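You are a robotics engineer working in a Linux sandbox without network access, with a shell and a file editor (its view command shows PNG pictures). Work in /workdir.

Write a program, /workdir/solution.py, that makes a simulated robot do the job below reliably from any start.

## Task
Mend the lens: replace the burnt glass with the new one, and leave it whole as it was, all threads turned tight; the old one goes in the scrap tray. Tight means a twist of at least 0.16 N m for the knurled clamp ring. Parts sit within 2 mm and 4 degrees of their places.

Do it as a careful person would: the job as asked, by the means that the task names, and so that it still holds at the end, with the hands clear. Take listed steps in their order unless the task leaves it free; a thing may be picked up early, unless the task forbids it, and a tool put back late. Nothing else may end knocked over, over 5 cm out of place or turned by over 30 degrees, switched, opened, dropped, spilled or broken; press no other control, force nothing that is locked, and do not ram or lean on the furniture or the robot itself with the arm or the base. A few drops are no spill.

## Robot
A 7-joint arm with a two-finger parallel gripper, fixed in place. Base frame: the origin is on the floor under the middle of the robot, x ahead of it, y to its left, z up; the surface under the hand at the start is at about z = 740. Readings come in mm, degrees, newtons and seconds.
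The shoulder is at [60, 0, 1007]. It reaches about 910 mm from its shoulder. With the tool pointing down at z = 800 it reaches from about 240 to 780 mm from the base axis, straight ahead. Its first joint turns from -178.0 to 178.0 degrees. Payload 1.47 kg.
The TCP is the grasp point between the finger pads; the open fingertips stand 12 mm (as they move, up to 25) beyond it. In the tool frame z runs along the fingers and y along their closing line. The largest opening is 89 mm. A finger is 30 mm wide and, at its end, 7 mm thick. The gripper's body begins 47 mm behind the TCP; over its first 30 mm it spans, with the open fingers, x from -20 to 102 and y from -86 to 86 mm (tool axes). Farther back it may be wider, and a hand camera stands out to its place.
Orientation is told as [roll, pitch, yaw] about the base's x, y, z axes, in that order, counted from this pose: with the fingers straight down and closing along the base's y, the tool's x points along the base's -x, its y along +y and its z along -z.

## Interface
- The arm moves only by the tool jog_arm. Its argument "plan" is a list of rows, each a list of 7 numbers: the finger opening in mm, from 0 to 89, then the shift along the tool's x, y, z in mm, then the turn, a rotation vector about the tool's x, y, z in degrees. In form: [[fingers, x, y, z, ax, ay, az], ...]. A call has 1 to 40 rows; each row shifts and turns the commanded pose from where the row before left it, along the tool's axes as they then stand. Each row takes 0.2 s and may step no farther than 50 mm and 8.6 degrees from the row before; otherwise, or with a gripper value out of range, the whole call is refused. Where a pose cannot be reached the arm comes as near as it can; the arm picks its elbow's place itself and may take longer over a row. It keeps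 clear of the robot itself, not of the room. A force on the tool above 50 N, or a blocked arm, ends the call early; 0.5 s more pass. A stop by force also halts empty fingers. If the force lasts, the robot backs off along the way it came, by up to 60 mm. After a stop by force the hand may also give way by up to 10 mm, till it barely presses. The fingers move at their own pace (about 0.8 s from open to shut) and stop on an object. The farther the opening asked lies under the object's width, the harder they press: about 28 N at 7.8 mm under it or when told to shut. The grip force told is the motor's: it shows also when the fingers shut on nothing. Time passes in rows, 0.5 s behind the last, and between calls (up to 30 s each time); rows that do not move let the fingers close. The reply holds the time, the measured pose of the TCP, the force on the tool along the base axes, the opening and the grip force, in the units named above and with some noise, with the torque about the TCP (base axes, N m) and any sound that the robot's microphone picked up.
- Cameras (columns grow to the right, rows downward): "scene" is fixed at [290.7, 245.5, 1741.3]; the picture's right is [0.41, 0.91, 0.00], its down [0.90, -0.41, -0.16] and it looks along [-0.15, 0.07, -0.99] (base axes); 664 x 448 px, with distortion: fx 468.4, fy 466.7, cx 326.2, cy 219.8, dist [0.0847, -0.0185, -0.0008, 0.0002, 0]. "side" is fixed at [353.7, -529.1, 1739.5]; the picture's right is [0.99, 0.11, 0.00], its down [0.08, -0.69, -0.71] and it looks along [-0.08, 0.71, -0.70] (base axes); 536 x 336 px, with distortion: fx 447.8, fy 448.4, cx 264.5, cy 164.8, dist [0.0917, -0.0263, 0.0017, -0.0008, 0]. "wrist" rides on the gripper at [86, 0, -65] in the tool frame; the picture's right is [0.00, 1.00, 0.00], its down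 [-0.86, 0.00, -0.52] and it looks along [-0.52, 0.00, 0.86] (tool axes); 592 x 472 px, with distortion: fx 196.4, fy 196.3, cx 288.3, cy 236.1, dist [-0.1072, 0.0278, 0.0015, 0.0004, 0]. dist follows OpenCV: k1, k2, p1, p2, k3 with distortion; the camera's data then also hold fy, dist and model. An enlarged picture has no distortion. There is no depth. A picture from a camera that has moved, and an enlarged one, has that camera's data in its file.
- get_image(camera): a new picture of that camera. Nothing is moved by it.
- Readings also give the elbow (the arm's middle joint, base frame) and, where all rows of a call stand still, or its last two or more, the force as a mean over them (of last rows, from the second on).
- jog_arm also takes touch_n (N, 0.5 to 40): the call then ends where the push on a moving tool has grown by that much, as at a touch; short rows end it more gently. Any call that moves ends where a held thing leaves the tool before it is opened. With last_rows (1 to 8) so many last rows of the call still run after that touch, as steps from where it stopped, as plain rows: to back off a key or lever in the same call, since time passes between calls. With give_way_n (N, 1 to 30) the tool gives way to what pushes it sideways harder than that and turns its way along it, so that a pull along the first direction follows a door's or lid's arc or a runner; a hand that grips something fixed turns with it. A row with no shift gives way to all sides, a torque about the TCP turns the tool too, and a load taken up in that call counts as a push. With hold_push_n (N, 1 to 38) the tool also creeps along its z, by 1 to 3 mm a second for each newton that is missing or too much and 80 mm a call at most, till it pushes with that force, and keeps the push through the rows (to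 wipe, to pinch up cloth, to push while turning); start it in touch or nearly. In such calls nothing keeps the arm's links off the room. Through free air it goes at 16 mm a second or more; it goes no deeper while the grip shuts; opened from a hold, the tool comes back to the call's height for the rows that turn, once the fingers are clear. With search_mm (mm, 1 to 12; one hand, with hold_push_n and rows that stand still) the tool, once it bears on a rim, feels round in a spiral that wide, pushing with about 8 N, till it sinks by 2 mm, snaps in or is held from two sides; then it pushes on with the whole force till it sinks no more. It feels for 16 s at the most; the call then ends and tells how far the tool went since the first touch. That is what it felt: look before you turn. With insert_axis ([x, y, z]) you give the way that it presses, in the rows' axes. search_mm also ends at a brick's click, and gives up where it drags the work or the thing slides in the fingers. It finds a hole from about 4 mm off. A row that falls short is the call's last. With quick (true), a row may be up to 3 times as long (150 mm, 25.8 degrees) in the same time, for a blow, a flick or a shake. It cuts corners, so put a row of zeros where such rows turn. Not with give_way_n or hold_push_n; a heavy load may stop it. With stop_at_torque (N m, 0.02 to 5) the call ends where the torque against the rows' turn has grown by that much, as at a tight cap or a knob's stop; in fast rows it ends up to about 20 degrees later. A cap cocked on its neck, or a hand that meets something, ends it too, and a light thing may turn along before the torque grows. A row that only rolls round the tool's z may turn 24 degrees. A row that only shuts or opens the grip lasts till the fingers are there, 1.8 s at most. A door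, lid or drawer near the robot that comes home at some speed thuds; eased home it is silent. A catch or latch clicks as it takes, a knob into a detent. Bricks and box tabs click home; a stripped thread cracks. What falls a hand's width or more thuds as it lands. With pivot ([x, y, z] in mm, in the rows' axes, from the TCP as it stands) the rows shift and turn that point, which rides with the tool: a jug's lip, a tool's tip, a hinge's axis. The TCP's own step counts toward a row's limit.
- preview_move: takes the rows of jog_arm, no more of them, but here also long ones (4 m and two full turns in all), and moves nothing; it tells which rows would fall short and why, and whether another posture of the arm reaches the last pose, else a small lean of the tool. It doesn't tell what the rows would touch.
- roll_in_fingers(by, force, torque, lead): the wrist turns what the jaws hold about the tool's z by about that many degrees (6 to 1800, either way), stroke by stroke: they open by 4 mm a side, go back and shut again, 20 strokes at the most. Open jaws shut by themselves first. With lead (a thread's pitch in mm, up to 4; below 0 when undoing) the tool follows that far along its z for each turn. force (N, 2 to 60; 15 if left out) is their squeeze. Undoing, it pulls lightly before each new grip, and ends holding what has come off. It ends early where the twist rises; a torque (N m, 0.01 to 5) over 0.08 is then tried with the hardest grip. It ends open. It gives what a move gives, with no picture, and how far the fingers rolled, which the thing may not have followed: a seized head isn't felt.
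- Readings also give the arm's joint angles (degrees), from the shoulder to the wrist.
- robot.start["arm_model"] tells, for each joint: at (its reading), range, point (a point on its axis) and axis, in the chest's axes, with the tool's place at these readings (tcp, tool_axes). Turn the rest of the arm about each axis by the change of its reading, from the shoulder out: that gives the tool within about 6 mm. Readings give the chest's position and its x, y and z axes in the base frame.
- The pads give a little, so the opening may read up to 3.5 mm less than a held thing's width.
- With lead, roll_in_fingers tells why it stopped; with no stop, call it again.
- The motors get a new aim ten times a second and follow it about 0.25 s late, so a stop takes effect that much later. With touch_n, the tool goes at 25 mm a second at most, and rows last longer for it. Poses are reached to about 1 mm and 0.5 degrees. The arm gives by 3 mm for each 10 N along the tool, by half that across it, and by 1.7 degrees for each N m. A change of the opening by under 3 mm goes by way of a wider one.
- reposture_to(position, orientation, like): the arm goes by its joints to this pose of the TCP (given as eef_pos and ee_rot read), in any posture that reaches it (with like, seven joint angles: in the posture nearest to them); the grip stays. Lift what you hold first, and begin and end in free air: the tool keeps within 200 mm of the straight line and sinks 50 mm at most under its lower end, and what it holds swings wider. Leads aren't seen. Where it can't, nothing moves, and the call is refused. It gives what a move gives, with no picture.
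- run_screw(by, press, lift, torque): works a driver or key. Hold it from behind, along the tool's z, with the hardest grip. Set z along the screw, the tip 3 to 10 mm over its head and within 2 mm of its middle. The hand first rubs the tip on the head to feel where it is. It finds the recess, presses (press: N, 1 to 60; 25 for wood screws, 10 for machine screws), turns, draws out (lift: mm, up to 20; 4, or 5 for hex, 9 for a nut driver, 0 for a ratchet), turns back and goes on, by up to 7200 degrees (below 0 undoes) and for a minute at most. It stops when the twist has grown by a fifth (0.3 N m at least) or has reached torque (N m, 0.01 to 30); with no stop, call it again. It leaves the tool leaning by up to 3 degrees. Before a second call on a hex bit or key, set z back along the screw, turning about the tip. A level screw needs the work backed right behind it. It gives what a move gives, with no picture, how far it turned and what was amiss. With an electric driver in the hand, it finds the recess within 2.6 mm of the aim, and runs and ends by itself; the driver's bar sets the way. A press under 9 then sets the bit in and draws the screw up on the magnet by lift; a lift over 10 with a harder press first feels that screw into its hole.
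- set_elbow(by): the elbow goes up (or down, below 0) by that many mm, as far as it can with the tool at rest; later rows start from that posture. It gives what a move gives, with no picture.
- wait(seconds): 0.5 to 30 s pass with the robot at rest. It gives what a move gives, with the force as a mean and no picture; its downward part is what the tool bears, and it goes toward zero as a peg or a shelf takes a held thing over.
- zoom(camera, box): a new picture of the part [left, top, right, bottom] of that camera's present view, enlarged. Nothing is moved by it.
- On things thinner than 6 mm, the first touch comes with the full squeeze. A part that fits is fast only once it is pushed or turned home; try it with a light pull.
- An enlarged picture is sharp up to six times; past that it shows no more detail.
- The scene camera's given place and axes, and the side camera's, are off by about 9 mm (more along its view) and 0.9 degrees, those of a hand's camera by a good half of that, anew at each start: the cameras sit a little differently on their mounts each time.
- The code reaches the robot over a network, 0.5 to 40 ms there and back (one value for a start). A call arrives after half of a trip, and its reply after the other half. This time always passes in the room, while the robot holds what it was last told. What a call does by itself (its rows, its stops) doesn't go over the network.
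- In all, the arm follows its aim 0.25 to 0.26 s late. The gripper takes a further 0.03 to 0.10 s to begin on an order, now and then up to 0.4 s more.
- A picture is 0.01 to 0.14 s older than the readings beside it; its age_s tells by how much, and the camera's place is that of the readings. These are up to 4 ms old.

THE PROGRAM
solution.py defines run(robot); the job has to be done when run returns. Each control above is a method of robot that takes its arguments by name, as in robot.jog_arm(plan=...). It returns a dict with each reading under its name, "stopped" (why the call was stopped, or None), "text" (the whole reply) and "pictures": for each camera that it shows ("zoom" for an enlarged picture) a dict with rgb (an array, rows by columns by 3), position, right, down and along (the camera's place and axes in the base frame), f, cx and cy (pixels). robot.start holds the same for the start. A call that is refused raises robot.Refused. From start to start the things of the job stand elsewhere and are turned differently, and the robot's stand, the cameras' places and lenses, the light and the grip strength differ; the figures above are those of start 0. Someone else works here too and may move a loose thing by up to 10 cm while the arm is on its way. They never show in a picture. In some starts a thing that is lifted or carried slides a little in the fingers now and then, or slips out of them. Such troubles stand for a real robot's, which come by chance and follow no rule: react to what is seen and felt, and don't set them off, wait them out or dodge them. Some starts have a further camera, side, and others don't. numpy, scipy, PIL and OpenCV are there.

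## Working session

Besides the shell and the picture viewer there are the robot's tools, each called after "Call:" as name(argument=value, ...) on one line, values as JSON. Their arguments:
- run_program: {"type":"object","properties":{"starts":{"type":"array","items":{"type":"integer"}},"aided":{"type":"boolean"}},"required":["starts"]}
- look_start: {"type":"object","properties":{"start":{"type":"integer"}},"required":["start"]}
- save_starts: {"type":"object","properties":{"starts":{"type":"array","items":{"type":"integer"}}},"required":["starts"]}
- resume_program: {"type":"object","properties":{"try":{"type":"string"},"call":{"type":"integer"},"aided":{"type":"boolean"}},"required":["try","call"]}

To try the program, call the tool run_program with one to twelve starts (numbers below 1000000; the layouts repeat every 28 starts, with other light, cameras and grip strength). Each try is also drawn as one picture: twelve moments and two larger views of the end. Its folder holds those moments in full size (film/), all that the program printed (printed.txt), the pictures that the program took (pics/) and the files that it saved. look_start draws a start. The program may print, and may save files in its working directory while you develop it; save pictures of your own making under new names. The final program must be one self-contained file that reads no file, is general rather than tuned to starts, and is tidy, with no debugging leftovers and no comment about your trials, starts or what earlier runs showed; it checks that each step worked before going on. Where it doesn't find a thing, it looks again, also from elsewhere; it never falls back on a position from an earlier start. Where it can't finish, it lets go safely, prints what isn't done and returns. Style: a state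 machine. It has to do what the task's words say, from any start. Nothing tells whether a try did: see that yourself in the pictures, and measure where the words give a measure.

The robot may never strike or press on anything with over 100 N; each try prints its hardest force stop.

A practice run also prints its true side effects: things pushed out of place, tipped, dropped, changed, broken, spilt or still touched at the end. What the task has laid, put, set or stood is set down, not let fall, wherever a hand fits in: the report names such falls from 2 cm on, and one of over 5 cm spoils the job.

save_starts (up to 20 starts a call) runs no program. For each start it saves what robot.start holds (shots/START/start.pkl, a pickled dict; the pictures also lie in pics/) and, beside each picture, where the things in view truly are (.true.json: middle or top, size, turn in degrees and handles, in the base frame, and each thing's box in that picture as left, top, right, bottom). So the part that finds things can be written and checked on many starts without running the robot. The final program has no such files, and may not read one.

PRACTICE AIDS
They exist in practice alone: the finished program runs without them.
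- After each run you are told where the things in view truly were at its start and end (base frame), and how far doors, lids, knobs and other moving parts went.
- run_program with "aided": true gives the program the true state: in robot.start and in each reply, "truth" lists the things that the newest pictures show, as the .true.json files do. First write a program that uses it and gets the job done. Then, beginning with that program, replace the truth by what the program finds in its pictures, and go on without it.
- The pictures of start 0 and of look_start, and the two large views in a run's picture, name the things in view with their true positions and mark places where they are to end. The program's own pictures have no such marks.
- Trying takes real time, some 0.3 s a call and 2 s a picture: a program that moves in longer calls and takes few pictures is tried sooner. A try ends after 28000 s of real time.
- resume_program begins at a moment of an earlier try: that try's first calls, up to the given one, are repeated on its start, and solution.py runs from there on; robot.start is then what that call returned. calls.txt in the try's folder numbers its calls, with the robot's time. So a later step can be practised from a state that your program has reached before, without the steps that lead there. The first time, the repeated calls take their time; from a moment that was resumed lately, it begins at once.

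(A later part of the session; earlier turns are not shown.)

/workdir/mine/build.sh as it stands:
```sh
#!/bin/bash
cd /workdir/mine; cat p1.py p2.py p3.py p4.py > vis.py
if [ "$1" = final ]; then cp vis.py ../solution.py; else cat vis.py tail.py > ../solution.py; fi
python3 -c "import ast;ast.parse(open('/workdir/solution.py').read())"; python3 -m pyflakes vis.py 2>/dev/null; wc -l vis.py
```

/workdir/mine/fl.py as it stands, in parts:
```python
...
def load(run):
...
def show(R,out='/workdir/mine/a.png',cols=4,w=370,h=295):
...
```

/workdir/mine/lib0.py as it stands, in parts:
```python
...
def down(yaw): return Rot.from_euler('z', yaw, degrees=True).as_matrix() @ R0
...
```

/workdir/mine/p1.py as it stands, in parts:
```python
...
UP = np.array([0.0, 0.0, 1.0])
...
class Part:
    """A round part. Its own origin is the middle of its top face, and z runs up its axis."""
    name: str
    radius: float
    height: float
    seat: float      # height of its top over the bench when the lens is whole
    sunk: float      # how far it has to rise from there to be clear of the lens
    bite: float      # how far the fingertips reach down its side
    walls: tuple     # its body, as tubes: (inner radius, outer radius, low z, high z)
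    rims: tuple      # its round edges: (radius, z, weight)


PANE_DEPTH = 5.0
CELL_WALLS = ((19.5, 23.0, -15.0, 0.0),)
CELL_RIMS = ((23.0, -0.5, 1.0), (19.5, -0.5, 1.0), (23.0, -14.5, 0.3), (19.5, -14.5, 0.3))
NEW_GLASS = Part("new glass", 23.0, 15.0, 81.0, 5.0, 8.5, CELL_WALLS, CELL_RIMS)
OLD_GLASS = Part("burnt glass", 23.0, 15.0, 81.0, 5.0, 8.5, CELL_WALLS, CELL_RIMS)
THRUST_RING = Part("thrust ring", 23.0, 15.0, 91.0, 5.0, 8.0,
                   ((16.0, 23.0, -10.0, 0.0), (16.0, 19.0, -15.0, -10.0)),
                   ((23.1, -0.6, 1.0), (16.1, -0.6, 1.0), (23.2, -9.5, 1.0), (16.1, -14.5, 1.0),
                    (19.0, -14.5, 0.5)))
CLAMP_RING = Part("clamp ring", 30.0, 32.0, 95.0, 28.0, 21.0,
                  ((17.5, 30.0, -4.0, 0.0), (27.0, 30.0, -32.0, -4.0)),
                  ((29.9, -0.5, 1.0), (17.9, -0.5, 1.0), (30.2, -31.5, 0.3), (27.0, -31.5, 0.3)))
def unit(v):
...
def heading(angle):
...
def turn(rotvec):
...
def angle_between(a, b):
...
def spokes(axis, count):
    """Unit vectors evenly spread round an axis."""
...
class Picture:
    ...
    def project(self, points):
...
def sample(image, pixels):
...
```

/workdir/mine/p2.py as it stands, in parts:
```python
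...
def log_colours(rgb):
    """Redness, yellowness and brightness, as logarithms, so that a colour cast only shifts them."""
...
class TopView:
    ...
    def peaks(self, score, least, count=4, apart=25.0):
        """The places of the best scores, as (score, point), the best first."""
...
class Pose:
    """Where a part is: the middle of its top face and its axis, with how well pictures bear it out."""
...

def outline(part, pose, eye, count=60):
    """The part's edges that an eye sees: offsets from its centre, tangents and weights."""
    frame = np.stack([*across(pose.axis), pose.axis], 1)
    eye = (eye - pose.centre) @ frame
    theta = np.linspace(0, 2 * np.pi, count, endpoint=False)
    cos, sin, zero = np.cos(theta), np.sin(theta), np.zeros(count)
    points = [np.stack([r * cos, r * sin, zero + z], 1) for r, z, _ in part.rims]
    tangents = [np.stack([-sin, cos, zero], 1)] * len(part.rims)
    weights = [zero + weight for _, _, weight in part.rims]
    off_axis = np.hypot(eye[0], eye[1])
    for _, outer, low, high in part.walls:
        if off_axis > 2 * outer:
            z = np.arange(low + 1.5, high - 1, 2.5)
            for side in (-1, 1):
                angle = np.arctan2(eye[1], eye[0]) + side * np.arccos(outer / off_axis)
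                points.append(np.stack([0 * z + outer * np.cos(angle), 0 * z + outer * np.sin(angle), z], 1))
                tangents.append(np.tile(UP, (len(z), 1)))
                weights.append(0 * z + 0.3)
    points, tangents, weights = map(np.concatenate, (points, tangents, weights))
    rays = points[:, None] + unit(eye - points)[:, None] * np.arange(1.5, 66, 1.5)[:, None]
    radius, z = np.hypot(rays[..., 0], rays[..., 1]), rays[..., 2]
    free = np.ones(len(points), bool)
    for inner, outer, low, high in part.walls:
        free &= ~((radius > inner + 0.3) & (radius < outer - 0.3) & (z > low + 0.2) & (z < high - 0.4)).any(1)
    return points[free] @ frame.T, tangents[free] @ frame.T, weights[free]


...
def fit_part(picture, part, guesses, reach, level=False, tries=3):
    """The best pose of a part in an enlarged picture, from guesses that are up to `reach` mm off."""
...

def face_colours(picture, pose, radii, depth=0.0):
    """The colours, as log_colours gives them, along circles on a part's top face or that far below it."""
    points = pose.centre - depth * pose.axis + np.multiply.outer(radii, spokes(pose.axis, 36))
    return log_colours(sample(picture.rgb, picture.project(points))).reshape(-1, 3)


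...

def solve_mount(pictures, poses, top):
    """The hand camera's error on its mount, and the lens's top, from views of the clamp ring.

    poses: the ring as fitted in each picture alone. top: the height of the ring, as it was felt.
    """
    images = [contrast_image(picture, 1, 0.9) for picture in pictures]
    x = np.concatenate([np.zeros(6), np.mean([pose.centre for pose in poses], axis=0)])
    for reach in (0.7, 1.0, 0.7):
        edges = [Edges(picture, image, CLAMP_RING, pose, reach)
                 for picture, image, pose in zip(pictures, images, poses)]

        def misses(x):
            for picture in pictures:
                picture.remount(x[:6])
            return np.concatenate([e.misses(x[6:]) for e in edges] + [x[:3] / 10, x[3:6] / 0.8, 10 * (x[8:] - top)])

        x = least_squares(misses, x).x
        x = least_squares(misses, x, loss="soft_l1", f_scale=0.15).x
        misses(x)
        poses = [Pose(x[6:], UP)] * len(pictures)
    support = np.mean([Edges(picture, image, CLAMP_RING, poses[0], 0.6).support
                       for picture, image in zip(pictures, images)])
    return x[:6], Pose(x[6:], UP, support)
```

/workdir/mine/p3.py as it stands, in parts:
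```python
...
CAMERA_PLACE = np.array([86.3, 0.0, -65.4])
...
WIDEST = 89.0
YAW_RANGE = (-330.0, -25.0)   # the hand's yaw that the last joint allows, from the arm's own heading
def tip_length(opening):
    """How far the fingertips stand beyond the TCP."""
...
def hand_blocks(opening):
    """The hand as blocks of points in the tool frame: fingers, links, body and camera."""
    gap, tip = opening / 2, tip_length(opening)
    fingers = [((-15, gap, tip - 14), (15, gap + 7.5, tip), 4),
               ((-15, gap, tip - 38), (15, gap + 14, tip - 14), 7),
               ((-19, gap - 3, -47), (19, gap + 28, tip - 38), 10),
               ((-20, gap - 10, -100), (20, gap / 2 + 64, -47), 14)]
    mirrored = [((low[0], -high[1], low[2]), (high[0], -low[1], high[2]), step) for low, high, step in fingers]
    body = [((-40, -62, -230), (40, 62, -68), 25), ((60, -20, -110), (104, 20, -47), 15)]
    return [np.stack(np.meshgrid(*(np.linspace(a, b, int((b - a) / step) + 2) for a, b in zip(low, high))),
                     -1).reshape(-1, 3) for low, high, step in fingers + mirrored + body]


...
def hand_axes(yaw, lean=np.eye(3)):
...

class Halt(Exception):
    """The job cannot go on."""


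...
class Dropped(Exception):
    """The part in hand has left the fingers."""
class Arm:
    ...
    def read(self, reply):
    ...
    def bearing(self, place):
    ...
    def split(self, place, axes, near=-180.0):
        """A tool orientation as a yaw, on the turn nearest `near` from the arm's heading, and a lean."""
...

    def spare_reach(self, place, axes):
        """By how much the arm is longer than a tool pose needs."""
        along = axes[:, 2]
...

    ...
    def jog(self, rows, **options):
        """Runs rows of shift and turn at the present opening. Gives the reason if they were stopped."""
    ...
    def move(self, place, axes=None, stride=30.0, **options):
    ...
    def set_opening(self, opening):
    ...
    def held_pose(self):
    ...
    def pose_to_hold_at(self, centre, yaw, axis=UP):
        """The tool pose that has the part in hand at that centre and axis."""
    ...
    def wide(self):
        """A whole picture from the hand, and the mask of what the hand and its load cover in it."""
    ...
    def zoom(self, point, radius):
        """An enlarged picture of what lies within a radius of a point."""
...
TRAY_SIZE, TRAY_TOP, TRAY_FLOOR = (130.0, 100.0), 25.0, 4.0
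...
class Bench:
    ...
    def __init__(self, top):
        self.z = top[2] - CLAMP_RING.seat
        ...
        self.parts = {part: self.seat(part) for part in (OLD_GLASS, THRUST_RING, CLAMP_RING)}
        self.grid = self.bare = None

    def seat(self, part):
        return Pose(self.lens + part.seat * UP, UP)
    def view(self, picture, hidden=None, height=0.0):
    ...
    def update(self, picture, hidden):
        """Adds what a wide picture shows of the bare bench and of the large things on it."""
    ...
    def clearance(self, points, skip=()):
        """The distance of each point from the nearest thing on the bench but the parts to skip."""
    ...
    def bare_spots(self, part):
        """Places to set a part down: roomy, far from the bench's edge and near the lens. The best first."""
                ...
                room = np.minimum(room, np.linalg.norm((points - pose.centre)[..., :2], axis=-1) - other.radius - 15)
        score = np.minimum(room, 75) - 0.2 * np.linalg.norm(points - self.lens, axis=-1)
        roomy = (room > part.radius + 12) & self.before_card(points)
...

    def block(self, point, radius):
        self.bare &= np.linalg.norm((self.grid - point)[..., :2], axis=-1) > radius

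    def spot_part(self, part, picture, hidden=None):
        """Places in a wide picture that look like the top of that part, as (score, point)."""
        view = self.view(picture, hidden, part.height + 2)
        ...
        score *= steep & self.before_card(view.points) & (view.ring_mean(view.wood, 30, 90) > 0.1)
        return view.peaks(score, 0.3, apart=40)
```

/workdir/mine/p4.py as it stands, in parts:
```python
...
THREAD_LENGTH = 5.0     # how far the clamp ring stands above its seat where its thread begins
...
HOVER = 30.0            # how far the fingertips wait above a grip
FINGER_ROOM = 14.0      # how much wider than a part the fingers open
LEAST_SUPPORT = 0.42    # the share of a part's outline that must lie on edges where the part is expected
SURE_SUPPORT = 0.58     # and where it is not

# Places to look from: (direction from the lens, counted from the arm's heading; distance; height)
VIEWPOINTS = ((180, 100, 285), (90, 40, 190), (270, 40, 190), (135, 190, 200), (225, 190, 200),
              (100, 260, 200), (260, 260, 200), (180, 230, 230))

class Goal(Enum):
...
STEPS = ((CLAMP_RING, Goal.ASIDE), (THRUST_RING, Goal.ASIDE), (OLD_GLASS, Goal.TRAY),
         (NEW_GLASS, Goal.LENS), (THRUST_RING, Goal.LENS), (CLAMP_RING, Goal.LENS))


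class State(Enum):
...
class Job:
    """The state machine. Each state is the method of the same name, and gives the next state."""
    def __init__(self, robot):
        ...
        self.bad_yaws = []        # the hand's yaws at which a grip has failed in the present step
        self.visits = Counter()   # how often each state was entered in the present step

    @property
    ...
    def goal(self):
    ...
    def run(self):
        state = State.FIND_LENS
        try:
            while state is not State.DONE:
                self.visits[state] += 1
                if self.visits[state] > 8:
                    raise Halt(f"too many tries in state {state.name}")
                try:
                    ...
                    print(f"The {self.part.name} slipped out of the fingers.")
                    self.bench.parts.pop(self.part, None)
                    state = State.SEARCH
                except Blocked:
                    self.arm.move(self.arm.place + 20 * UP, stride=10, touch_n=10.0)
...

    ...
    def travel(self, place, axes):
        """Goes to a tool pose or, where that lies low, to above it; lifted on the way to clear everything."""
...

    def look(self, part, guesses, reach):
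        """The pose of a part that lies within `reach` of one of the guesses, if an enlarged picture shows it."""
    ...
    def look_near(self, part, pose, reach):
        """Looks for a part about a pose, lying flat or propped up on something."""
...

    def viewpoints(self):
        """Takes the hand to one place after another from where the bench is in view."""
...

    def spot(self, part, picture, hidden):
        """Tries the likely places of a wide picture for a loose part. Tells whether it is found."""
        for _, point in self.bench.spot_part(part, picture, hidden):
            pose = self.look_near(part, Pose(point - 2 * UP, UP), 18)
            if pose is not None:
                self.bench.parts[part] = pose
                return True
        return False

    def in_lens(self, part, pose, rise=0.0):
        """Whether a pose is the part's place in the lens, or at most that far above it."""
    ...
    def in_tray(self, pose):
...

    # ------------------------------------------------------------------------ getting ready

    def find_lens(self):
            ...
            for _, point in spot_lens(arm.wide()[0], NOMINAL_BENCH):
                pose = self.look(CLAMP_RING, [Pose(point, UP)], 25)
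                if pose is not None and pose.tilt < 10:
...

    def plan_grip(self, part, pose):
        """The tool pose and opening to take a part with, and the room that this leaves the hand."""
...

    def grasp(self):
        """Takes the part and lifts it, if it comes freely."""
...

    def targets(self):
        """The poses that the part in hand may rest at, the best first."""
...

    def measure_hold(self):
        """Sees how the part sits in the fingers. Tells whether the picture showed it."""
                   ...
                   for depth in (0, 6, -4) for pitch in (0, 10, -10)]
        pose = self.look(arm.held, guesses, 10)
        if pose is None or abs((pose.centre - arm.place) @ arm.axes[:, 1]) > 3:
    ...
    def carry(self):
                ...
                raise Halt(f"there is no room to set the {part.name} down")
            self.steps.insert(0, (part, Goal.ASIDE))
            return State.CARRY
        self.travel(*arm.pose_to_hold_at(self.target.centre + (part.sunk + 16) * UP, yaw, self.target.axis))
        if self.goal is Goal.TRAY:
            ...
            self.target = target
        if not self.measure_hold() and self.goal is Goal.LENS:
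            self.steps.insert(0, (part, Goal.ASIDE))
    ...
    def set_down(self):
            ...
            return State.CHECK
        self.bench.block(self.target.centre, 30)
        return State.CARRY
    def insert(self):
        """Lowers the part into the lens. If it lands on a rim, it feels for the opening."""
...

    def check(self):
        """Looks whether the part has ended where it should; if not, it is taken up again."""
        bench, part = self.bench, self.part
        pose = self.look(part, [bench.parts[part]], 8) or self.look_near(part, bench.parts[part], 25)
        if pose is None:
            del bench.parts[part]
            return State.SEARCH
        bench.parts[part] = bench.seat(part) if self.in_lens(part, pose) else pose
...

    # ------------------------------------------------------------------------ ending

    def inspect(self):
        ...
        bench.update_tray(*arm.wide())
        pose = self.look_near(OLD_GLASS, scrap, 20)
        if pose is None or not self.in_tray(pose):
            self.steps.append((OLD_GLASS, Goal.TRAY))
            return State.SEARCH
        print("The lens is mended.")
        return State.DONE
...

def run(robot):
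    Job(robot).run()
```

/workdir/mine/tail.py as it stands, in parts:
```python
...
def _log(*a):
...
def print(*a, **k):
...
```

```bash
cd /workdir/mine && mkdir -p bak && cp p?.py bak/ && python3 - <<'E'
def sub(f,*pairs):
    s=open(f).read()
    for a,b in pairs:
        assert s.count(a)==1,(f,s.count(a),a)
        s=s.replace(a,b)
    open(f,'w').write(s)
def between(f,a,b,new):
    s=open(f).read(); i=s.index(a); j=s.index(b,i); open(f,'w').write(s[:i]+new+s[j:])

sub('p1.py',
('''    bite: float      # how far the fingertips reach down its side
''','''    bite: float      # how far the fingertips reach down its side
    waist: float     # how far down the middle of its outer wall lies
'''),
('''    rims: tuple      # its round edges: (radius, z, weight)

''','''    rims: tuple      # its round edges: (radius, z, weight)

    @property
    def is_glass(self):
        """A glass is the same either way up."""
        return self.walls == CELL_WALLS

'''),
('PANE_DEPTH = 5.0','PANE_DEPTH = 6.0'),
('"new glass", 23.0, 15.0, 81.0, 5.0, 8.5,','"new glass", 23.0, 15.0, 81.0, 5.0, 8.5, 7.5,'),
('"burnt glass", 23.0, 15.0, 81.0, 5.0, 8.5,','"burnt glass", 23.0, 15.0, 81.0, 5.0, 8.5, 7.5,'),
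('91.0, 5.0, 8.0,','91.0, 5.0, 8.0, 5.0,'),
('95.0, 28.0, 21.0,','95.0, 28.0, 21.0, 16.0,'),
)
sub('p2.py',
('''def outline(part, pose, eye, count=60):''','''def middle_of(part, pose):
    return pose.centre - part.height / 2 * pose.axis


def half_height(part, axis):
    return part.radius * np.hypot(axis[0], axis[1]) + part.height / 2 * abs(axis[2])


def foot_of(part, pose):
    """The point under a part's middle that is level with its lowest edge."""
    return middle_of(part, pose) - half_height(part, pose.axis) * UP


def resting(part, foot, axis):
    """The pose of a part with that foot and axis."""
    return Pose(foot + half_height(part, axis) * UP + part.height / 2 * axis, axis)


def ways_to_lie(part, foot):
    """Sets of poses that a part may have come to rest in: upright, upside down, leaning and on its side."""
    def tilted(tilt, count):
        return [resting(part, foot, turn(tilt * spoke) @ UP) for spoke in spokes(UP, count)]

    ups = (1,) if part.is_glass else (1, -1)
    flat = [[resting(part, foot + lift * UP, up * UP) for lift in (0, 7)] + tilted(90 - 75 * up, 8) for up in ups]
    leaning = [tilted(90 - 55 * up, 10) + tilted(90 - 30 * up, 14) for up in ups]
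    return flat + [tilted(90, 24)] + leaning


def outline(part, pose, eye, count=60):'''),
)
between('p2.py','def face_colours(','def solve_mount','''def face_colours(picture, centre, axis, radii):
    """The colours, as log_colours gives them, along circles round an axis."""
    points = centre + np.multiply.outer(radii, spokes(axis, 36))
    return log_colours(sample(picture.rgb, picture.project(points))).reshape(-1, 3)


def looks_burnt(picture, centre, axis):
    """Whether a pane is amber round a black spot, where no lamp is mirrored in it."""
    spot = np.median(face_colours(picture, centre, axis, [1, 2, 3]), axis=0)
    red, yellow, bright = (face_colours(picture, centre, axis, [7, 9, 11, 13]) - spot).T
    return np.mean((bright > 0.3) & (red + yellow > 0.25)) > 0.25


def looks_like(part, picture, pose):
    """Whether the thing at that pose has the colours of the part, on the end that faces the camera."""
    side = 1 if (picture.place - middle_of(part, pose)) @ pose.axis > 0 else -1
    face = middle_of(part, pose) + side * part.height / 2 * pose.axis
    inner, outer, _, _ = part.walls[0 if side > 0 else -1]
    radii = (inner + outer) / 2 + np.array([-0.5, 0.5])
    red, _, bright = np.median(face_colours(picture, face, pose.axis, radii), axis=0)
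    if part is THRUST_RING:
        return red < -0.3
    if part is CLAMP_RING:
        return abs(red) < 0.3 and bright < 4.8
    burnt = looks_burnt(picture, face - side * PANE_DEPTH * pose.axis, pose.axis)
    return abs(red) < 0.3 and bright > 4.3 and burnt == (part is OLD_GLASS)


''')
sub('p3.py',
('''    """The hand as blocks of points in the tool frame: fingers, links, body and camera."""''',
 '''    """The hand as blocks of points in the tool frame: fingers, links, body, wrist and camera."""'''),
('''    body = [((-40, -62, -230), (40, 62, -68), 25), ((60, -20, -110), (104, 20, -47), 15)]''',
 '''    body = [((-40, -62, -190), (40, 62, -68), 25), ((-75, -75, -320), (75, 75, -190), 45),
            ((60, -20, -110), (104, 20, -47), 15)]'''),
('''class Halt(Exception):''','''def grip_pose(part, pose, yaw, angle, bite):
    """The tool pose that holds a part across its width, with the hand at that angle from the part's top.

    The pads meet the part's axis where they stay clear of the bench, both now and when it is set down.
    """
    closing = heading(yaw + 90)
    closing = unit(closing - (closing @ pose.axis) * pose.axis + 1e-9)
    axes = np.stack([np.cross(pose.axis, closing), closing, -pose.axis], 1) @ turn([0, angle, 0])
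    depth, aside, back = (np.interp(abs(angle), (0, 30, 90, 120, 150, 180), values) for values in (
        (bite, bite - 1, part.waist, 4.2, 7, 3.5), (0, -6, 0, 15, 6, 0), (0, 0, 10, 3.5, 0, 0)))
    on_pad = np.array([np.sign(angle) * aside, 0, tip_length(2 * part.radius) - back])
    return pose.centre - depth * pose.axis - axes @ on_pad, axes


class Halt(Exception):'''),
('''    def spare_reach(self, place, axes):''','''    def can_lean(self, place, axes, most):
        """Whether the hand leans by no more than that, and where it leans far, to a side that suits the wrist."""
        lean = angle_between(-axes[:, 2], UP)
        yaw = self.split(place, axes)[0] - self.bearing(place)
        outward = angle_between(unit(axes[:2, 2] + 1e-9), heading(self.bearing(place))[:2])
        return YAW_RANGE[0] - 5 < yaw < YAW_RANGE[1] + 5 and lean < most and (lean < 42 or 35 < outward < 88)

    def spare_reach(self, place, axes):'''),
('''        self.grid = self.bare = None
''','''        self.grid = self.bare = None
        self.blocked = []    # places that looked bare but were not
'''),
('''        score = np.minimum(room, 75) - 0.2''','''        for point in self.blocked:
            room = np.minimum(room, np.linalg.norm((points - point)[..., :2], axis=-1))
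        score = np.minimum(room, 75) - 0.2'''),
('''    def block(self, point, radius):
        self.bare &= np.linalg.norm((self.grid - point)[..., :2], axis=-1) > radius

''',''),
('''        """Places in a wide picture that look like the top of that part, as (score, point)."""''',
 '''        """Places on the bench where a wide picture shows something like that part."""'''),
('''        return view.peaks(score, 0.3, apart=40)''','''        return [np.append(point[:2], self.z) for _, point in view.peaks(score, 0.3, apart=40)]'''),
)
sub('p4.py',
('''SURE_SUPPORT = 0.58     # and where it is not
''','''SURE_SUPPORT = 0.58     # and where it is not
CLEAR_SUPPORT = 0.75    # the share above which no other way of lying need be tried
GRIP_ANGLES = (0, 10, -10, 20, -20, 30, -30, 60, -60, 90, -90, -120, 150, -150, 180)
MOST_VISITS = 16
'''),
('''         (NEW_GLASS, Goal.LENS), (THRUST_RING, Goal.LENS), (CLAMP_RING, Goal.LENS))
''','''         (NEW_GLASS, Goal.LENS), (THRUST_RING, Goal.LENS), (CLAMP_RING, Goal.LENS))
BENEATH = {THRUST_RING: NEW_GLASS, CLAMP_RING: THRUST_RING}
'''),
('''        self.visits = Counter()   # how often each state was entered in the present step
''',''),
('''        state = State.FIND_LENS
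        try:
            while state is not State.DONE:
                self.visits[state] += 1
                if self.visits[state] > 8:
''','''        state, visits, fewest_steps = State.FIND_LENS, Counter(), len(self.steps)
        try:
            while state is not State.DONE:
                fewest_steps = min(fewest_steps, len(self.steps))
                visits[state, fewest_steps] += 1
                if visits[state, fewest_steps] > MOST_VISITS:
'''),
('''                    self.bench.parts.pop(self.part, None)
                    state = State.SEARCH
''','''                    state = self.lost()
'''),
('''                pose = self.look(CLAMP_RING, [Pose(point, UP)], 25)''','''                pose = self.look(CLAMP_RING, 25, [Pose(point, UP)])'''),
('''        pose = self.look(arm.held, guesses, 10)''','''        pose = self.look(arm.held, 10, guesses)'''),
('''        self.bench.block(self.target.centre, 30)''','''        self.bench.blocked.append(self.target.centre)'''),
('''        pose = self.look_near(OLD_GLASS, scrap, 20)
        if pose is None or not self.in_tray(pose):
            self.steps.append((OLD_GLASS, Goal.TRAY))
            return State.SEARCH
''','''        if not self.look_again(OLD_GLASS) or not self.in_tray(bench.parts[OLD_GLASS]):
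            self.steps.append((OLD_GLASS, Goal.TRAY))
            return self.lost()
'''),
('''        if not self.measure_hold() and self.goal is Goal.LENS:''','''        if not self.measure_hold() and self.goal is Goal.LENS:'''),
)
between('p4.py','    def look(self, part','    def viewpoints','''    def look(self, part, reach, *families):
        """The pose of a part that an enlarged picture shows within `reach` of a guess, from sets of guesses."""
        expected, best = middle_of(part, families[0][0]), None
        picture = self.arm.zoom(expected, part.radius + reach + 12)
        for guesses in families:
            pose = fit_part(picture, part, guesses, reach)
            strayed = np.linalg.norm(middle_of(part, pose) - expected)
            least = best.support if best else LEAST_SUPPORT if strayed < 4 else SURE_SUPPORT
            if pose.support > least and strayed < 2 * reach + 15:
                if part is self.arm.held or looks_like(part, picture, pose):
                    best = pose
            if best and best.support > CLEAR_SUPPORT:
                break
        return best

    def note(self, part, pose):
        """Enters on the map where a part was seen, if it was. Tells whether it was."""
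        if pose is None:
            return False
        if part.is_glass and pose.axis @ (UP - 0.3 * heading(self.arm.bearing(pose.centre))) < 0:
            pose = Pose(pose.centre - part.height * pose.axis, -pose.axis)
        self.bench.parts[part] = self.bench.seat(part) if self.in_lens(part, pose) else pose
        return True

    def look_again(self, part):
        """Looks for a part where the map has it, and notes how it lies now. Tells whether it is there."""
        expected = self.bench.parts[part]
        pose = self.look(part, 8, [expected])
        if pose is None or pose.support < CLEAR_SUPPORT:
            pose = self.look(part, 25, [expected], *ways_to_lie(part, foot_of(part, expected))) or pose
        return self.note(part, pose)

''')
between('p4.py','    def spot(self, part','    def in_lens','''    def spot(self, part, picture, hidden):
        """Tries the likely places of a wide picture for a loose part. Tells whether it is found."""
        others = [foot_of(other, pose) for other, pose in self.bench.parts.items() if other is not part]
        return any(self.note(part, self.look(part, 18, *ways_to_lie(part, foot)))
                   for foot in self.bench.spot_part(part, picture, hidden)
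                   if all(np.linalg.norm(foot - other) > 20 for other in others))

''')
sub('p4.py',('''    # ------------------------------------------------------------------------ getting ready
''','''    def is_placed(self):
        """Whether the map has the part of the present step where that step is to leave it."""
        pose = self.bench.parts[self.part]
        if self.goal is Goal.ASIDE:
            return pose.tilt < 6 and foot_of(self.part, pose)[2] < self.bench.z + 2.5
        return self.in_lens(self.part, pose) if self.goal is Goal.LENS else self.in_tray(pose)

    def next_step(self):
        print(f"The {self.part.name} is {self.goal.value}.")
        self.bad_yaws.clear()
        self.steps.pop(0)
        return State.APPROACH if self.steps else State.INSPECT

    def set_aside_first(self):
        self.steps.insert(0, (self.part, Goal.ASIDE))
        return State.CARRY

    def lost(self):
        """A part is missing. Once it is found, what it may have struck in the lens is looked at again."""
        part = self.part
        self.bench.parts.pop(part, None)
        if self.goal is Goal.LENS and part in BENEATH:
            self.steps[:0] = [(part, Goal.ASIDE), (BENEATH[part], Goal.LENS)]
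        return State.SEARCH

    # ------------------------------------------------------------------------ getting ready
'''))
between('p4.py','    def plan_grip(','    def grasp(','''    def plan_grip(self, part, pose, angles=GRIP_ANGLES):
        """The room that the best grip on a part leaves the hand, with its tool pose and opening.

        The hand comes as nearly from the part's top as it can, so a part that has fallen over is
        set down a quarter turn nearer to upright each time.
        """
        arm, width = self.arm, 2 * part.radius
        seated = self.in_lens(part, pose, THREAD_LENGTH)
        yaws = arm.yaws(pose.centre)
        if part is CLAMP_RING and seated:
            yaws = sorted(yaws)[2:]
        yaws.sort(key=lambda yaw: sum(abs((yaw - bad + 90) % 180 - 90) < 25 for bad in self.bad_yaws))
        bite = part.bite - (1.7 if seated and part is THRUST_RING else 0)   # keeps the pads off the glass below
        options = sorted(product(enumerate(yaws), angles, (FINGER_ROOM, 6)),
                         key=lambda option: option[0][0] + 2 * abs(option[1]) - 2 * option[2])
        wanted = 0.5 if seated else 3.0 if pose.tilt < 45 else 1.0
        best = (-np.inf, None, None, None)
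        for (_, yaw), angle, spare in options:
            place, axes = grip_pose(part, pose, yaw, angle, bite)
            if not arm.can_lean(place, axes, 65):
                continue
            above = place - (HOVER + part.bite) * axes[:, 2]
            sight = np.linspace(above + axes @ CAMERA_PLACE, middle_of(part, pose), 12)[:-3]
            room = min(self.room(place, axes, width, [part]), self.room(place, axes, width + spare, [part]),
                       self.room(above, axes, width + spare), self.bench.clearance(sight, [part]).min())
            if room > best[0]:
                best = (room, place, axes, width + spare)
            if room >= wanted:
                break
        return best

    def approach(self):
        """Goes to just above the part and looks at it from there."""
        arm, part = self.arm, self.part
        expected = self.bench.parts[part]
        _, place, axes, opening = self.plan_grip(part, expected)
        arm.set_opening(opening)
        self.travel(place - (HOVER + part.bite) * axes[:, 2], axes)
        if not self.look_again(part):
            return self.lost()
        pose = self.bench.parts[part]
        if np.linalg.norm(pose.centre - expected.centre) > 6 or angle_between(pose.axis, expected.axis) > 6:
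            return State.APPROACH
        return self.next_step() if self.is_placed() and self.steps[0] != STEPS[-1] else State.GRASP

    def search(self):
        """Looks for a part on the bench and on the lens: from here first, then from all round."""
        arm, bench, part = self.arm, self.bench, self.part
        arm.set_opening(WIDEST)
        arm.move(arm.place + max(0, bench.z + 170 - arm.place[2]) * UP, stride=15)
        on_lens = ways_to_lie(part, foot_of(part, bench.seat(part)) + 2 * UP)
        for _ in chain([None], self.viewpoints()):
            picture, hidden = arm.wide()
            bench.update(picture, hidden)
            if self.spot(part, picture, hidden) or self.note(part, self.look(part, 18, *on_lens)):
                return State.APPROACH
        raise Halt(f"the {part.name} was not found")

''')
between('p4.py','    def targets(self):','    def measure_hold','''    def releases(self):
        """The poses that the part in hand may rest at, each with a yaw of the hand. The best come first."""
        arm, bench, part = self.arm, self.bench, self.part
        if self.goal is Goal.LENS:
            target = Pose(bench.seat(part).centre + THREAD_LENGTH * (part is CLAMP_RING) * UP, UP)
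            yaws = arm.yaws(target.centre)
            yield from ((target, yaw) for yaw in (sorted(yaws)[-2::-1] if part is CLAMP_RING else yaws))
        elif self.goal is Goal.TRAY:
            tray, sideways = bench.tray, heading(arm.bearing(bench.tray.middle) + 90)
            shifts = sorted(product((0, -14, 14, -28, 28), (0, -14, 14)), key=np.linalg.norm)
            for lean, (along, aside) in product((0, 8, 16), shifts):
                foot = tray.middle + along * heading(tray.angle) + aside * heading(tray.angle + 90)
                target = resting(part, np.append(foot[:2], bench.z + TRAY_FLOOR), turn(-lean * sideways) @ UP)
                yield from ((target, yaw) for yaw in arm.yaws(foot))
        else:
            for foot in bench.bare_spots(part)[:60]:
                for yaw in arm.yaws(foot):
                    axes = np.array([UP, -UP, heading(yaw), -heading(yaw)])
                    yield resting(part, foot, axes[(axes @ hand_axes(yaw) @ arm.hold.axis).argmax()]), yaw

    def plan_release(self):
        """The best target that leaves the hand room to let go, with the hand's yaw there.

        A part that cannot be set down upright yet goes where the next quarter turn has room.
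        """
        arm, part, width = self.arm, self.part, 2 * self.part.radius
        wanted, most_lean = (0.0, 15) if self.goal is Goal.LENS else (1.5, 42)
        for target, yaw in self.releases():
            place, axes = arm.pose_to_hold_at(target.centre, yaw, target.axis)
            if (arm.can_lean(place, axes, most_lean)
                    and all(self.room(place + lift * UP, axes, opening) >= wanted
                            for lift, opening in ((0, width + FINGER_ROOM), (0, width), (40, width)))
                    and (target.tilt < 45 or self.plan_grip(part, target, [60 - round(target.tilt)])[0] > 2)):
                return target, yaw
        return None, None

''')
s=open('p4.py').read()
s=s.replace('''            self.steps.insert(0, (part, Goal.ASIDE))
            return State.CARRY
''','''            return self.set_aside_first()
''')
open('p4.py','w').write(s)
between('p4.py','    def check(self):','    # ------------------------------------------------------------------------ ending','''    def check(self):
        """Looks whether the part has ended where it should; if not, it is taken up again."""
        if not self.look_again(self.part):
            return self.lost()
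        return self.next_step() if self.is_placed() else State.APPROACH

''')
E
grep -n "set_aside_first\|look_near" p4.py; python3 - <<'E'
s=open('/workdir/mine/tail.py').read()
s=s.replace('''def run(robot):
''','''INJECT = None
def _inject(job):
    """dev: let the part fall from a tilted hand, once, to test the recovery"""
    arm = job.arm; rng = job.rng
    lo, hi = INJECT["pitch"]
    yaw = arm.bearing(arm.place) - 180 + rng.choice([-1, 1]) * rng.uniform(50, 80)
    spot = job.bench.bare_spots(job.part)[0] if rng.random() > INJECT.get("here", 0) else arm.held_pose().centre + np.append(rng.uniform(-35, 35, 2), 0)
    axes = hand_axes(yaw) @ turn([0, rng.uniform(lo, hi), 0])
    place = np.append(spot[:2], job.bench.z + rng.uniform(*INJECT["height"])) - axes @ arm.hold.centre
    job.travel(place, axes)
    _log("    INJECT", job.part.name, np.round(arm.held_pose().centre), round(arm.held_pose().tilt))
    arm.opening = 2 * job.part.radius + 16
    arm.jog([np.zeros(6)] * 6)
    arm.held = None; raise Dropped()
_carry = Job.carry
def _c(self):
    if INJECT:
        if not hasattr(self, "rng"):
            self.rng = np.random.default_rng(int(abs(self.bench.lens[0] * 1000 + self.arm.mount[0] * 1e4))); self.todo = list(INJECT["steps"])
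        k = STEPS.index(self.steps[0]) if self.steps[0] in STEPS else -1
        if k in self.todo and len(self.steps) == 6 - k:
            self.todo.remove(k); self.travel(self.arm.place, self.arm.axes); self.bench.update(*self.arm.wide()); _inject(self)
    return _carry(self)
Job.carry = _c
def run(robot):
''')
open('/workdir/mine/tail.py','w').write(s)
E
cat > inj.sh <<'E'
#!/bin/bash
# dev build with injected drops: inj.sh 'dict(steps=[1],pitch=(60,64),height=(50,80))'
cd /workdir/mine; ./build.sh; echo "INJECT = $1" >> ../solution.py
E
chmod +x inj.sh; ./inj.sh 'dict(steps=[0,1,2,3],pitch=(55,66),height=(60,100))'
```

```text
197:    def set_aside_first(self):
491:            return self.set_aside_first()
500:            return self.set_aside_first()
1429 vis.py
```

Call:
run_program(starts=[28,31,33], aided=true)

```text
start 28: the program ran to its end; ended at 601 s after 291 calls; force stops 0; side effects: none; picture: runs/017_start28/film.png
truly, at the start (base frame, mm): new glass middle [302.0, 377.0, 753.0], turned -122.0 degrees; green thrust ring middle [258.0, 442.0, 824.0], turned -45.0 degrees; knurled clamp ring middle [258.0, 442.0, 819.0], turned -45.0 degrees; burnt glass middle [258.0, 442.0, 814.0], turned -45.0 degrees; lens scrap top [379.0, 178.0, 744.0], turned -26.0 degrees; lens leaflet middle [334.0, 603.0, 873.0], turned -43.0 degrees; rubber pad middle [124.0, 548.0, 744.0], turned -45.0 degrees; scrap tray middle [379.0, 178.0, 752.0], turned -26.0 degrees
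truly, at the end (base frame, mm): new glass middle [301.0, 377.0, 753.0], turned -122.0 degrees; green thrust ring middle [226.0, 302.0, 747.0], turned -140.0 degrees; knurled clamp ring middle [147.0, 382.0, 756.0], turned -157.0 degrees; burnt glass middle [510.0, 326.0, 747.0], turned -119.0 degrees; lens scrap top [379.0, 178.0, 744.0], turned -26.0 degrees; scrap tray middle [379.0, 178.0, 752.0], turned -26.0 degrees; rubber pad middle [124.0, 548.0, 744.0], turned -45.0 degrees
The clamp ring slipped out of the fingers.
The clamp ring is set aside.
The thrust ring slipped out of the fingers.
The thrust ring is set aside.
The burnt glass slipped out of the fingers.
Stopped: the burnt glass was not found.
Not done: the burnt glass is not laid in the scrap tray.
Not done: the new glass is not fitted to the lens.
Not done: the thrust ring is not fitted to the lens.
Not done: the clamp ring is not fitted to the lens.

start 31: the program ran to its end; ended at 525 s after 253 calls; force stops 0; side effects: none; picture: runs/017_start31/film.png
truly, at the start (base frame, mm): new glass middle [249.0, 527.0, 747.0], turned -143.0 degrees; green thrust ring middle [329.0, 583.0, 824.0], turned -45.0 degrees; knurled clamp ring middle [329.0, 583.0, 819.0], turned -45.0 degrees; burnt glass middle [329.0, 583.0, 814.0], turned -45.0 degrees; lens scrap top [447.0, 411.0, 744.0], turned -74.0 degrees
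truly, at the end (base frame, mm): new glass middle [249.0, 527.0, 747.0], turned -143.0 degrees; green thrust ring middle [318.0, 435.0, 747.0], turned 7.0 degrees; knurled clamp ring middle [429.0, 533.0, 756.0], turned -1.0 degrees; lens scrap top [447.0, 411.0, 744.0], turned -74.0 degrees; scrap tray middle [447.0, 411.0, 752.0], turned -74.0 degrees; rubber pad middle [194.0, 689.0, 744.0], turned -45.0 degrees
The clamp ring slipped out of the fingers.
The clamp ring is set aside.
The thrust ring slipped out of the fingers.
The thrust ring is set aside.
The burnt glass slipped out of the fingers.
Stopped: the burnt glass was not found.
Not done: the burnt glass is not laid in the scrap tray.
Not done: the new glass is not fitted to the lens.
Not done: the thrust ring is not fitted to the lens.
Not done: the clamp ring is not fitted to the lens.

start 33: the program ran to its end; ended at 514 s after 250 calls; force stops 0; side effects: none; picture: runs/017_start33/film.png
truly, at the start (base frame, mm): new glass middle [438.0, 401.0, 754.0], turned 142.0 degrees; green thrust ring middle [364.0, 407.0, 824.0], turned -45.0 degrees; knurled clamp ring middle [364.0, 407.0, 819.0], turned -45.0 degrees; burnt glass middle [364.0, 407.0, 814.0], turned -45.0 degrees; lens scrap top [506.0, 201.0, 744.0], turned -59.0 degrees; scrap tray middle [506.0, 201.0, 752.0], turned -59.0 degrees; lens leaflet middle [508.0, 533.0, 873.0], turned -45.0 degrees; rubber pad middle [230.0, 513.0, 744.0], turned -45.0 degrees
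truly, at the end (base frame, mm): new glass middle [438.0, 401.0, 754.0], turned 142.0 degrees; green thrust ring middle [159.0, 445.0, 747.0], turned -51.0 degrees; knurled clamp ring middle [274.0, 338.0, 756.0], turned 133.0 degrees; burnt glass middle [564.0, 307.0, 747.0], turned -5.0 degrees; lens scrap top [506.0, 201.0, 744.0], turned -59.0 degrees; scrap tray middle [506.0, 201.0, 752.0], turned -59.0 degrees; rubber pad middle [230.0, 513.0, 744.0], turned -45.0 degrees
The clamp ring slipped out of the fingers.
The clamp ring is set aside.
The thrust ring slipped out of the fingers.
The thrust ring is set aside.
The burnt glass slipped out of the fingers.
Stopped: the burnt glass was not found.
Not done: the burnt glass is not laid in the scrap tray.
Not done: the new glass is not fitted to the lens.
Not done: the thrust ring is not fitted to the lens.
Not done: the clamp ring is not fitted to the lens.
```

```bash
cd /workdir/mine && cat > ev.sh <<'E'
#!/bin/bash
# events after mishaps
grep -h 'STATE\|INJECT\|FIT\|PRINT\|stopped\|Trace\|Error' ../runs/$1/log.txt | sed -e 's/ cpu [0-9.]*//' -e 's/dguess \[[^]]*\] //' -e "s/jog_ {.*} t[0-9.]* p/p/" -e 's/; the commanded.*//' -e 's/  */ /g' -e 's/ top / /' | cut -c1-${2:-130}
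E
chmod +x ev.sh; for s in 28 31 33; do echo == $s; ./ev.sh 017_start$s | awk '/INJECT/{c=9} c>0{print; c--}' | grep -v PRINT; done; grep -h 'TRUTH burnt' ../runs/017_start31/log.txt | tail -3
```

```text
== 28
 INJECT clamp ring [169. 363. 824.] 66
STATE search clamp ring ASIDE
 FIT clamp ring [372.86 27.51 779.5 ] tilt 13.0 sup 0.15 like True err [ 266.5 -349.2 7.9] ttilt 180
 FIT clamp ring [358.99 35.55 758.13] tilt 160.3 sup 0.21 like True err [ 258.9 -342.1 17.2] ttilt 180
 FIT clamp ring [388.25 9.38 769.98] tilt 90.2 sup 0.16 like True err [ 272.8 -353.5 14. ] ttilt 180
 FIT clamp ring [378.31 52.02 795.71] tilt 33.9 sup 0.27 like True err [ 267.5 -316.2 26.4] ttilt 180
 FIT clamp ring [371.22 13.63 759.01] tilt 144.5 sup 0.27 like True err [ 274.2 -366.5 16. ] ttilt 180
 FIT clamp ring [273.07 446.56 781.72] tilt 15.4 sup 0.28 like True err [168.7 68.3 10.3] ttilt 180
 INJECT thrust ring [398. 312. 837.] 60
STATE search thrust ring ASIDE
 FIT thrust ring [348.71 384.33 758.26] tilt 0.5 sup 0.65 like True err [0.8 0.4 3.8] ttilt 180
 FIT thrust ring [348.16 385.4 740.53] tilt 179.3 sup 0.88 like True err [0.1 1.3 1. ] ttilt 180
STATE approach thrust ring ASIDE
 FIT thrust ring [347.93 384.24 740.01] tilt 179.7 sup 0.82 like True err [-0.1 0.3 0.5] ttilt 180
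STATE grasp thrust ring ASIDE
STATE carry thrust ring ASIDE
 INJECT burnt glass [398. 311. 840.] 66
STATE search burnt glass TRAY
 FIT burnt glass [509.53 324.51 755.32] tilt 0.9 sup 0.86 like False err [-0.4 -1.6 0.8] ttilt 180
 FIT burnt glass [510.74 328. 758.62] tilt 92.4 sup 0.33 like False err [-6.4 -0.3 11.9] ttilt 180
 FIT burnt glass [505.43 324.65 759.41] tilt 59.8 sup 0.62 like False err [ 1.9 -1.1 8.6] ttilt 180
 FIT burnt glass [442.91 10.56 771.11] tilt 22.6 sup 0.11 like False err [ -69.5 -313.8 17.2] ttilt 180
 FIT burnt glass [454.68 -3.44 765.34] tilt 88.0 sup 0.12 like False err [ -49.9 -324.3 18.1] ttilt 180
 FIT burnt glass [430.01 31.86 780.59] tilt 39.8 sup 0.22 like False err [ -84. -291.5 27.8] ttilt 180
== 31
 INJECT clamp ring [308. 433. 826.] 64
STATE search clamp ring ASIDE
 FIT clamp ring [427.17 184.74 784.7 ] tilt 16.6 sup 0.15 like True err [ 170.6 -241. 13.4] ttilt 180
 FIT clamp ring [442.67 162.55 760.23] tilt 153.1 sup 0.18 like False err [ 197.3 -266.4 18.5] ttilt 180
 FIT clamp ring [443.25 165.83 768.65] tilt 90.0 sup 0.16 like False err [ 177.4 -252.2 12.7] ttilt 180
 FIT clamp ring [451.03 193.41 807.87] tilt 36.5 sup 0.71 like False err [ 192.2 -226. 39. ] ttilt 180
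 FIT clamp ring [440.93 162.82 754.72] tilt 144.1 sup 0.27 like True err [ 196.6 -268.5 11.7] ttilt 180
 FIT clamp ring [341.57 624.62 775.63] tilt 1.3 sup 0.45 like False err [ 89.6 198.2 3.6] ttilt 180
 INJECT thrust ring [159. 573. 840.] 63
STATE search thrust ring ASIDE
 FIT thrust ring [240.42 623.24 756.68] tilt 0.5 sup 0.58 like True err [-0.6 -1.8 2.2] ttilt 180
 FIT thrust ring [241.49 623.7 739.13] tilt 179.8 sup 0.91 like True err [ 0.5 -1.3 -0.4] ttilt 180
STATE approach thrust ring ASIDE
 FIT thrust ring [241.56 624.29 739.98] tilt 179.5 sup 0.92 like True err [ 0.5 -0.7 0.5] ttilt 180
STATE grasp thrust ring ASIDE
STATE carry thrust ring ASIDE
 INJECT burnt glass [579. 517. 814.] 59
STATE search burnt glass TRAY
 FIT burnt glass [253.6 526.99 752.19] tilt 12.6 sup 0.39 like False err [-260.8 -79.1 -5.1] ttilt 180
 FIT burnt glass [309.73 549.23 762.91] tilt 91.1 sup 0.39 like False err [-207.8 -64.1 13. ] ttilt 180
 FIT burnt glass [269.51 526.84 762.08] tilt 37.1 sup 0.30 like False err [-250.3 -81.6 6.1] ttilt 180
 FIT burnt glass [192.99 656.5 744.29] tilt 16.9 sup 0.21 like False err [-323.3 52.7 -12.9] ttilt 180
 FIT burnt glass [206.88 655.8 761.63] tilt 91.9 sup 0.24 like False err [-303.5 54.8 11.9] ttilt 180
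 FIT burnt glass [223.68 674.31 788.34] tilt 31.0 sup 0.65 like False err [-289.5 65.6 31.9] ttilt 180
== 33
 INJECT clamp ring [284. 318. 824.] 66
STATE search clamp ring ASIDE
 FIT clamp ring [234.54 479.55 780.73] tilt 17.9 sup 0.13 like True err [-61.3 236.6 9.5] ttilt 180
 FIT clamp ring [224.05 490.59 739.1 ] tilt 179.0 sup 0.16 like True err [-68.2 244.7 -0.9] ttilt 180
 FIT clamp ring [216.11 463.77 774.47] tilt 88.8 sup 0.28 like True err [-64.7 229.2 18.1] ttilt 180
 FIT clamp ring [220.55 511.73 775.02] tilt 60.9 sup 0.25 like True err [-62.7 254.8 11.2] ttilt 180
 FIT clamp ring [262.13 465.45 768.31] tilt 119.1 sup 0.45 like True err [-38.8 230.2 20.1] ttilt 180
 FIT clamp ring [290.55 249.88 778.14] tilt 26.8 sup 0.38 like True err [ 3.7 -1.1 7.9] ttilt 180
 INJECT thrust ring [184. 408. 808.] 56
STATE search thrust ring ASIDE
 FIT thrust ring [158.3 444.07 754.2 ] tilt 0.9 sup 0.93 like True err [-0.8 -0.9 -0.3] ttilt 0
STATE approach thrust ring ASIDE
 FIT thrust ring [159.16 444.67 754.64] tilt 0.1 sup 0.94 like True err [ 0.1 -0.3 0.1] ttilt 0
STATE approach burnt glass TRAY
 FIT burnt glass [364.66 406.05 820.77] tilt 0.1 sup 0.83 like True err [-0.3 0. -0.7] ttilt 0
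 INJECT burnt glass [463. 316. 829.] 59
STATE search burnt glass TRAY
 FIT burnt glass [563.87 306.65 754.91] tilt 0.7 sup 0.79 like False err [-0.2 -0.3 0.4] ttilt 180
 FIT burnt glass [561.48 330.73 766.73] tilt 91.9 sup 0.41 like False err [-0.6 16.5 20. ] ttilt 180
 FIT burnt glass [561.96 306.78 754.7 ] tilt 49.8 sup 0.80 like False err [ 3.7 -0.5 2.9] ttilt 180
 FIT burnt glass [785.5 219.97 759.43] tilt 15.9 sup 0.10 like False err [220.1 -85.5 5.2] ttilt 180
 FIT burnt glass [777.94 209.79 777.45] tilt 94.2 sup 0.10 like False err [206.5 -97.2 31. ] ttilt 180
 FIT burnt glass [768.46 217.92 762.49] tilt 33.8 sup 0.27 like False err [202.3 -85.5 9.3] ttilt 180
      TRUTH burnt glass [329.0, 583.0, 822.0] -> [329.0, 583.0, 827.0] tilt 0 yaw -45.0
      TRUTH burnt glass [329.0, 583.0, 827.0] -> [576.0, 523.0, 810.0] tilt 59 yaw 65.0
      TRUTH burnt glass [576.0, 523.0, 810.0] -> [516.0, 606.0, 750.0] tilt 180 yaw -21.0
```

```bash
cd /workdir/mine && cat > t7.py <<'E'
import sys; sys.path.insert(0,'.')
import fl, numpy as np, vis as S
def err(r):
    T=r['truth']; return np.linalg.norm(S.middle_of(r['part'],r['pose'])-T['centre']) if T else -1
def wrong(r):
    T=r['truth']; t=r['pose'].tilt; tt=T.get('tilt',0)
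    if r['part'].is_glass: t=min(t,180-t); tt=min(tt,180-tt)
    return err(r)>5 or abs(t-tt)>12
if __name__=='__main__':
    R=sum([fl.load('017_start%d'%s)[8:] for s in (28,31,33)],[])
    good=[r for r in R if r['part'].name=='burnt glass' and not wrong(r) and r['truth']['tilt']>90]
    bad=sorted([r for r in R if wrong(r)],key=lambda r:-r['pose'].support)
    print([(r['n'],round(r['pose'].support,2),S.looks_like(r['part'],r['P'],r['pose'])) for r in bad[:20]])
    fl.show(good[:4]+bad[:12])
E
python3 t7.py
```

```text
[(270, np.float64(0.84), np.False_), (203, np.float64(0.82), np.False_), (197, np.float64(0.8), np.False_), (269, np.float64(0.76), np.False_), (217, np.float64(0.76), np.False_), (228, np.float64(0.75), np.False_), (215, np.float64(0.75), np.False_), (244, np.float64(0.72), np.False_), (246, np.float64(0.72), np.False_), (234, np.float64(0.72), np.False_), (82, np.float64(0.71), np.False_), (130, np.float64(0.69), np.True_), (109, np.float64(0.68), np.True_), (241, np.float64(0.67), np.False_), (276, np.float64(0.66), np.False_), (271, np.float64(0.65), np.False_), (202, np.float64(0.65), np.False_), (213, np.float64(0.65), np.False_), (171, np.float64(0.65), np.True_), (247, np.float64(0.65), np.False_)]
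```

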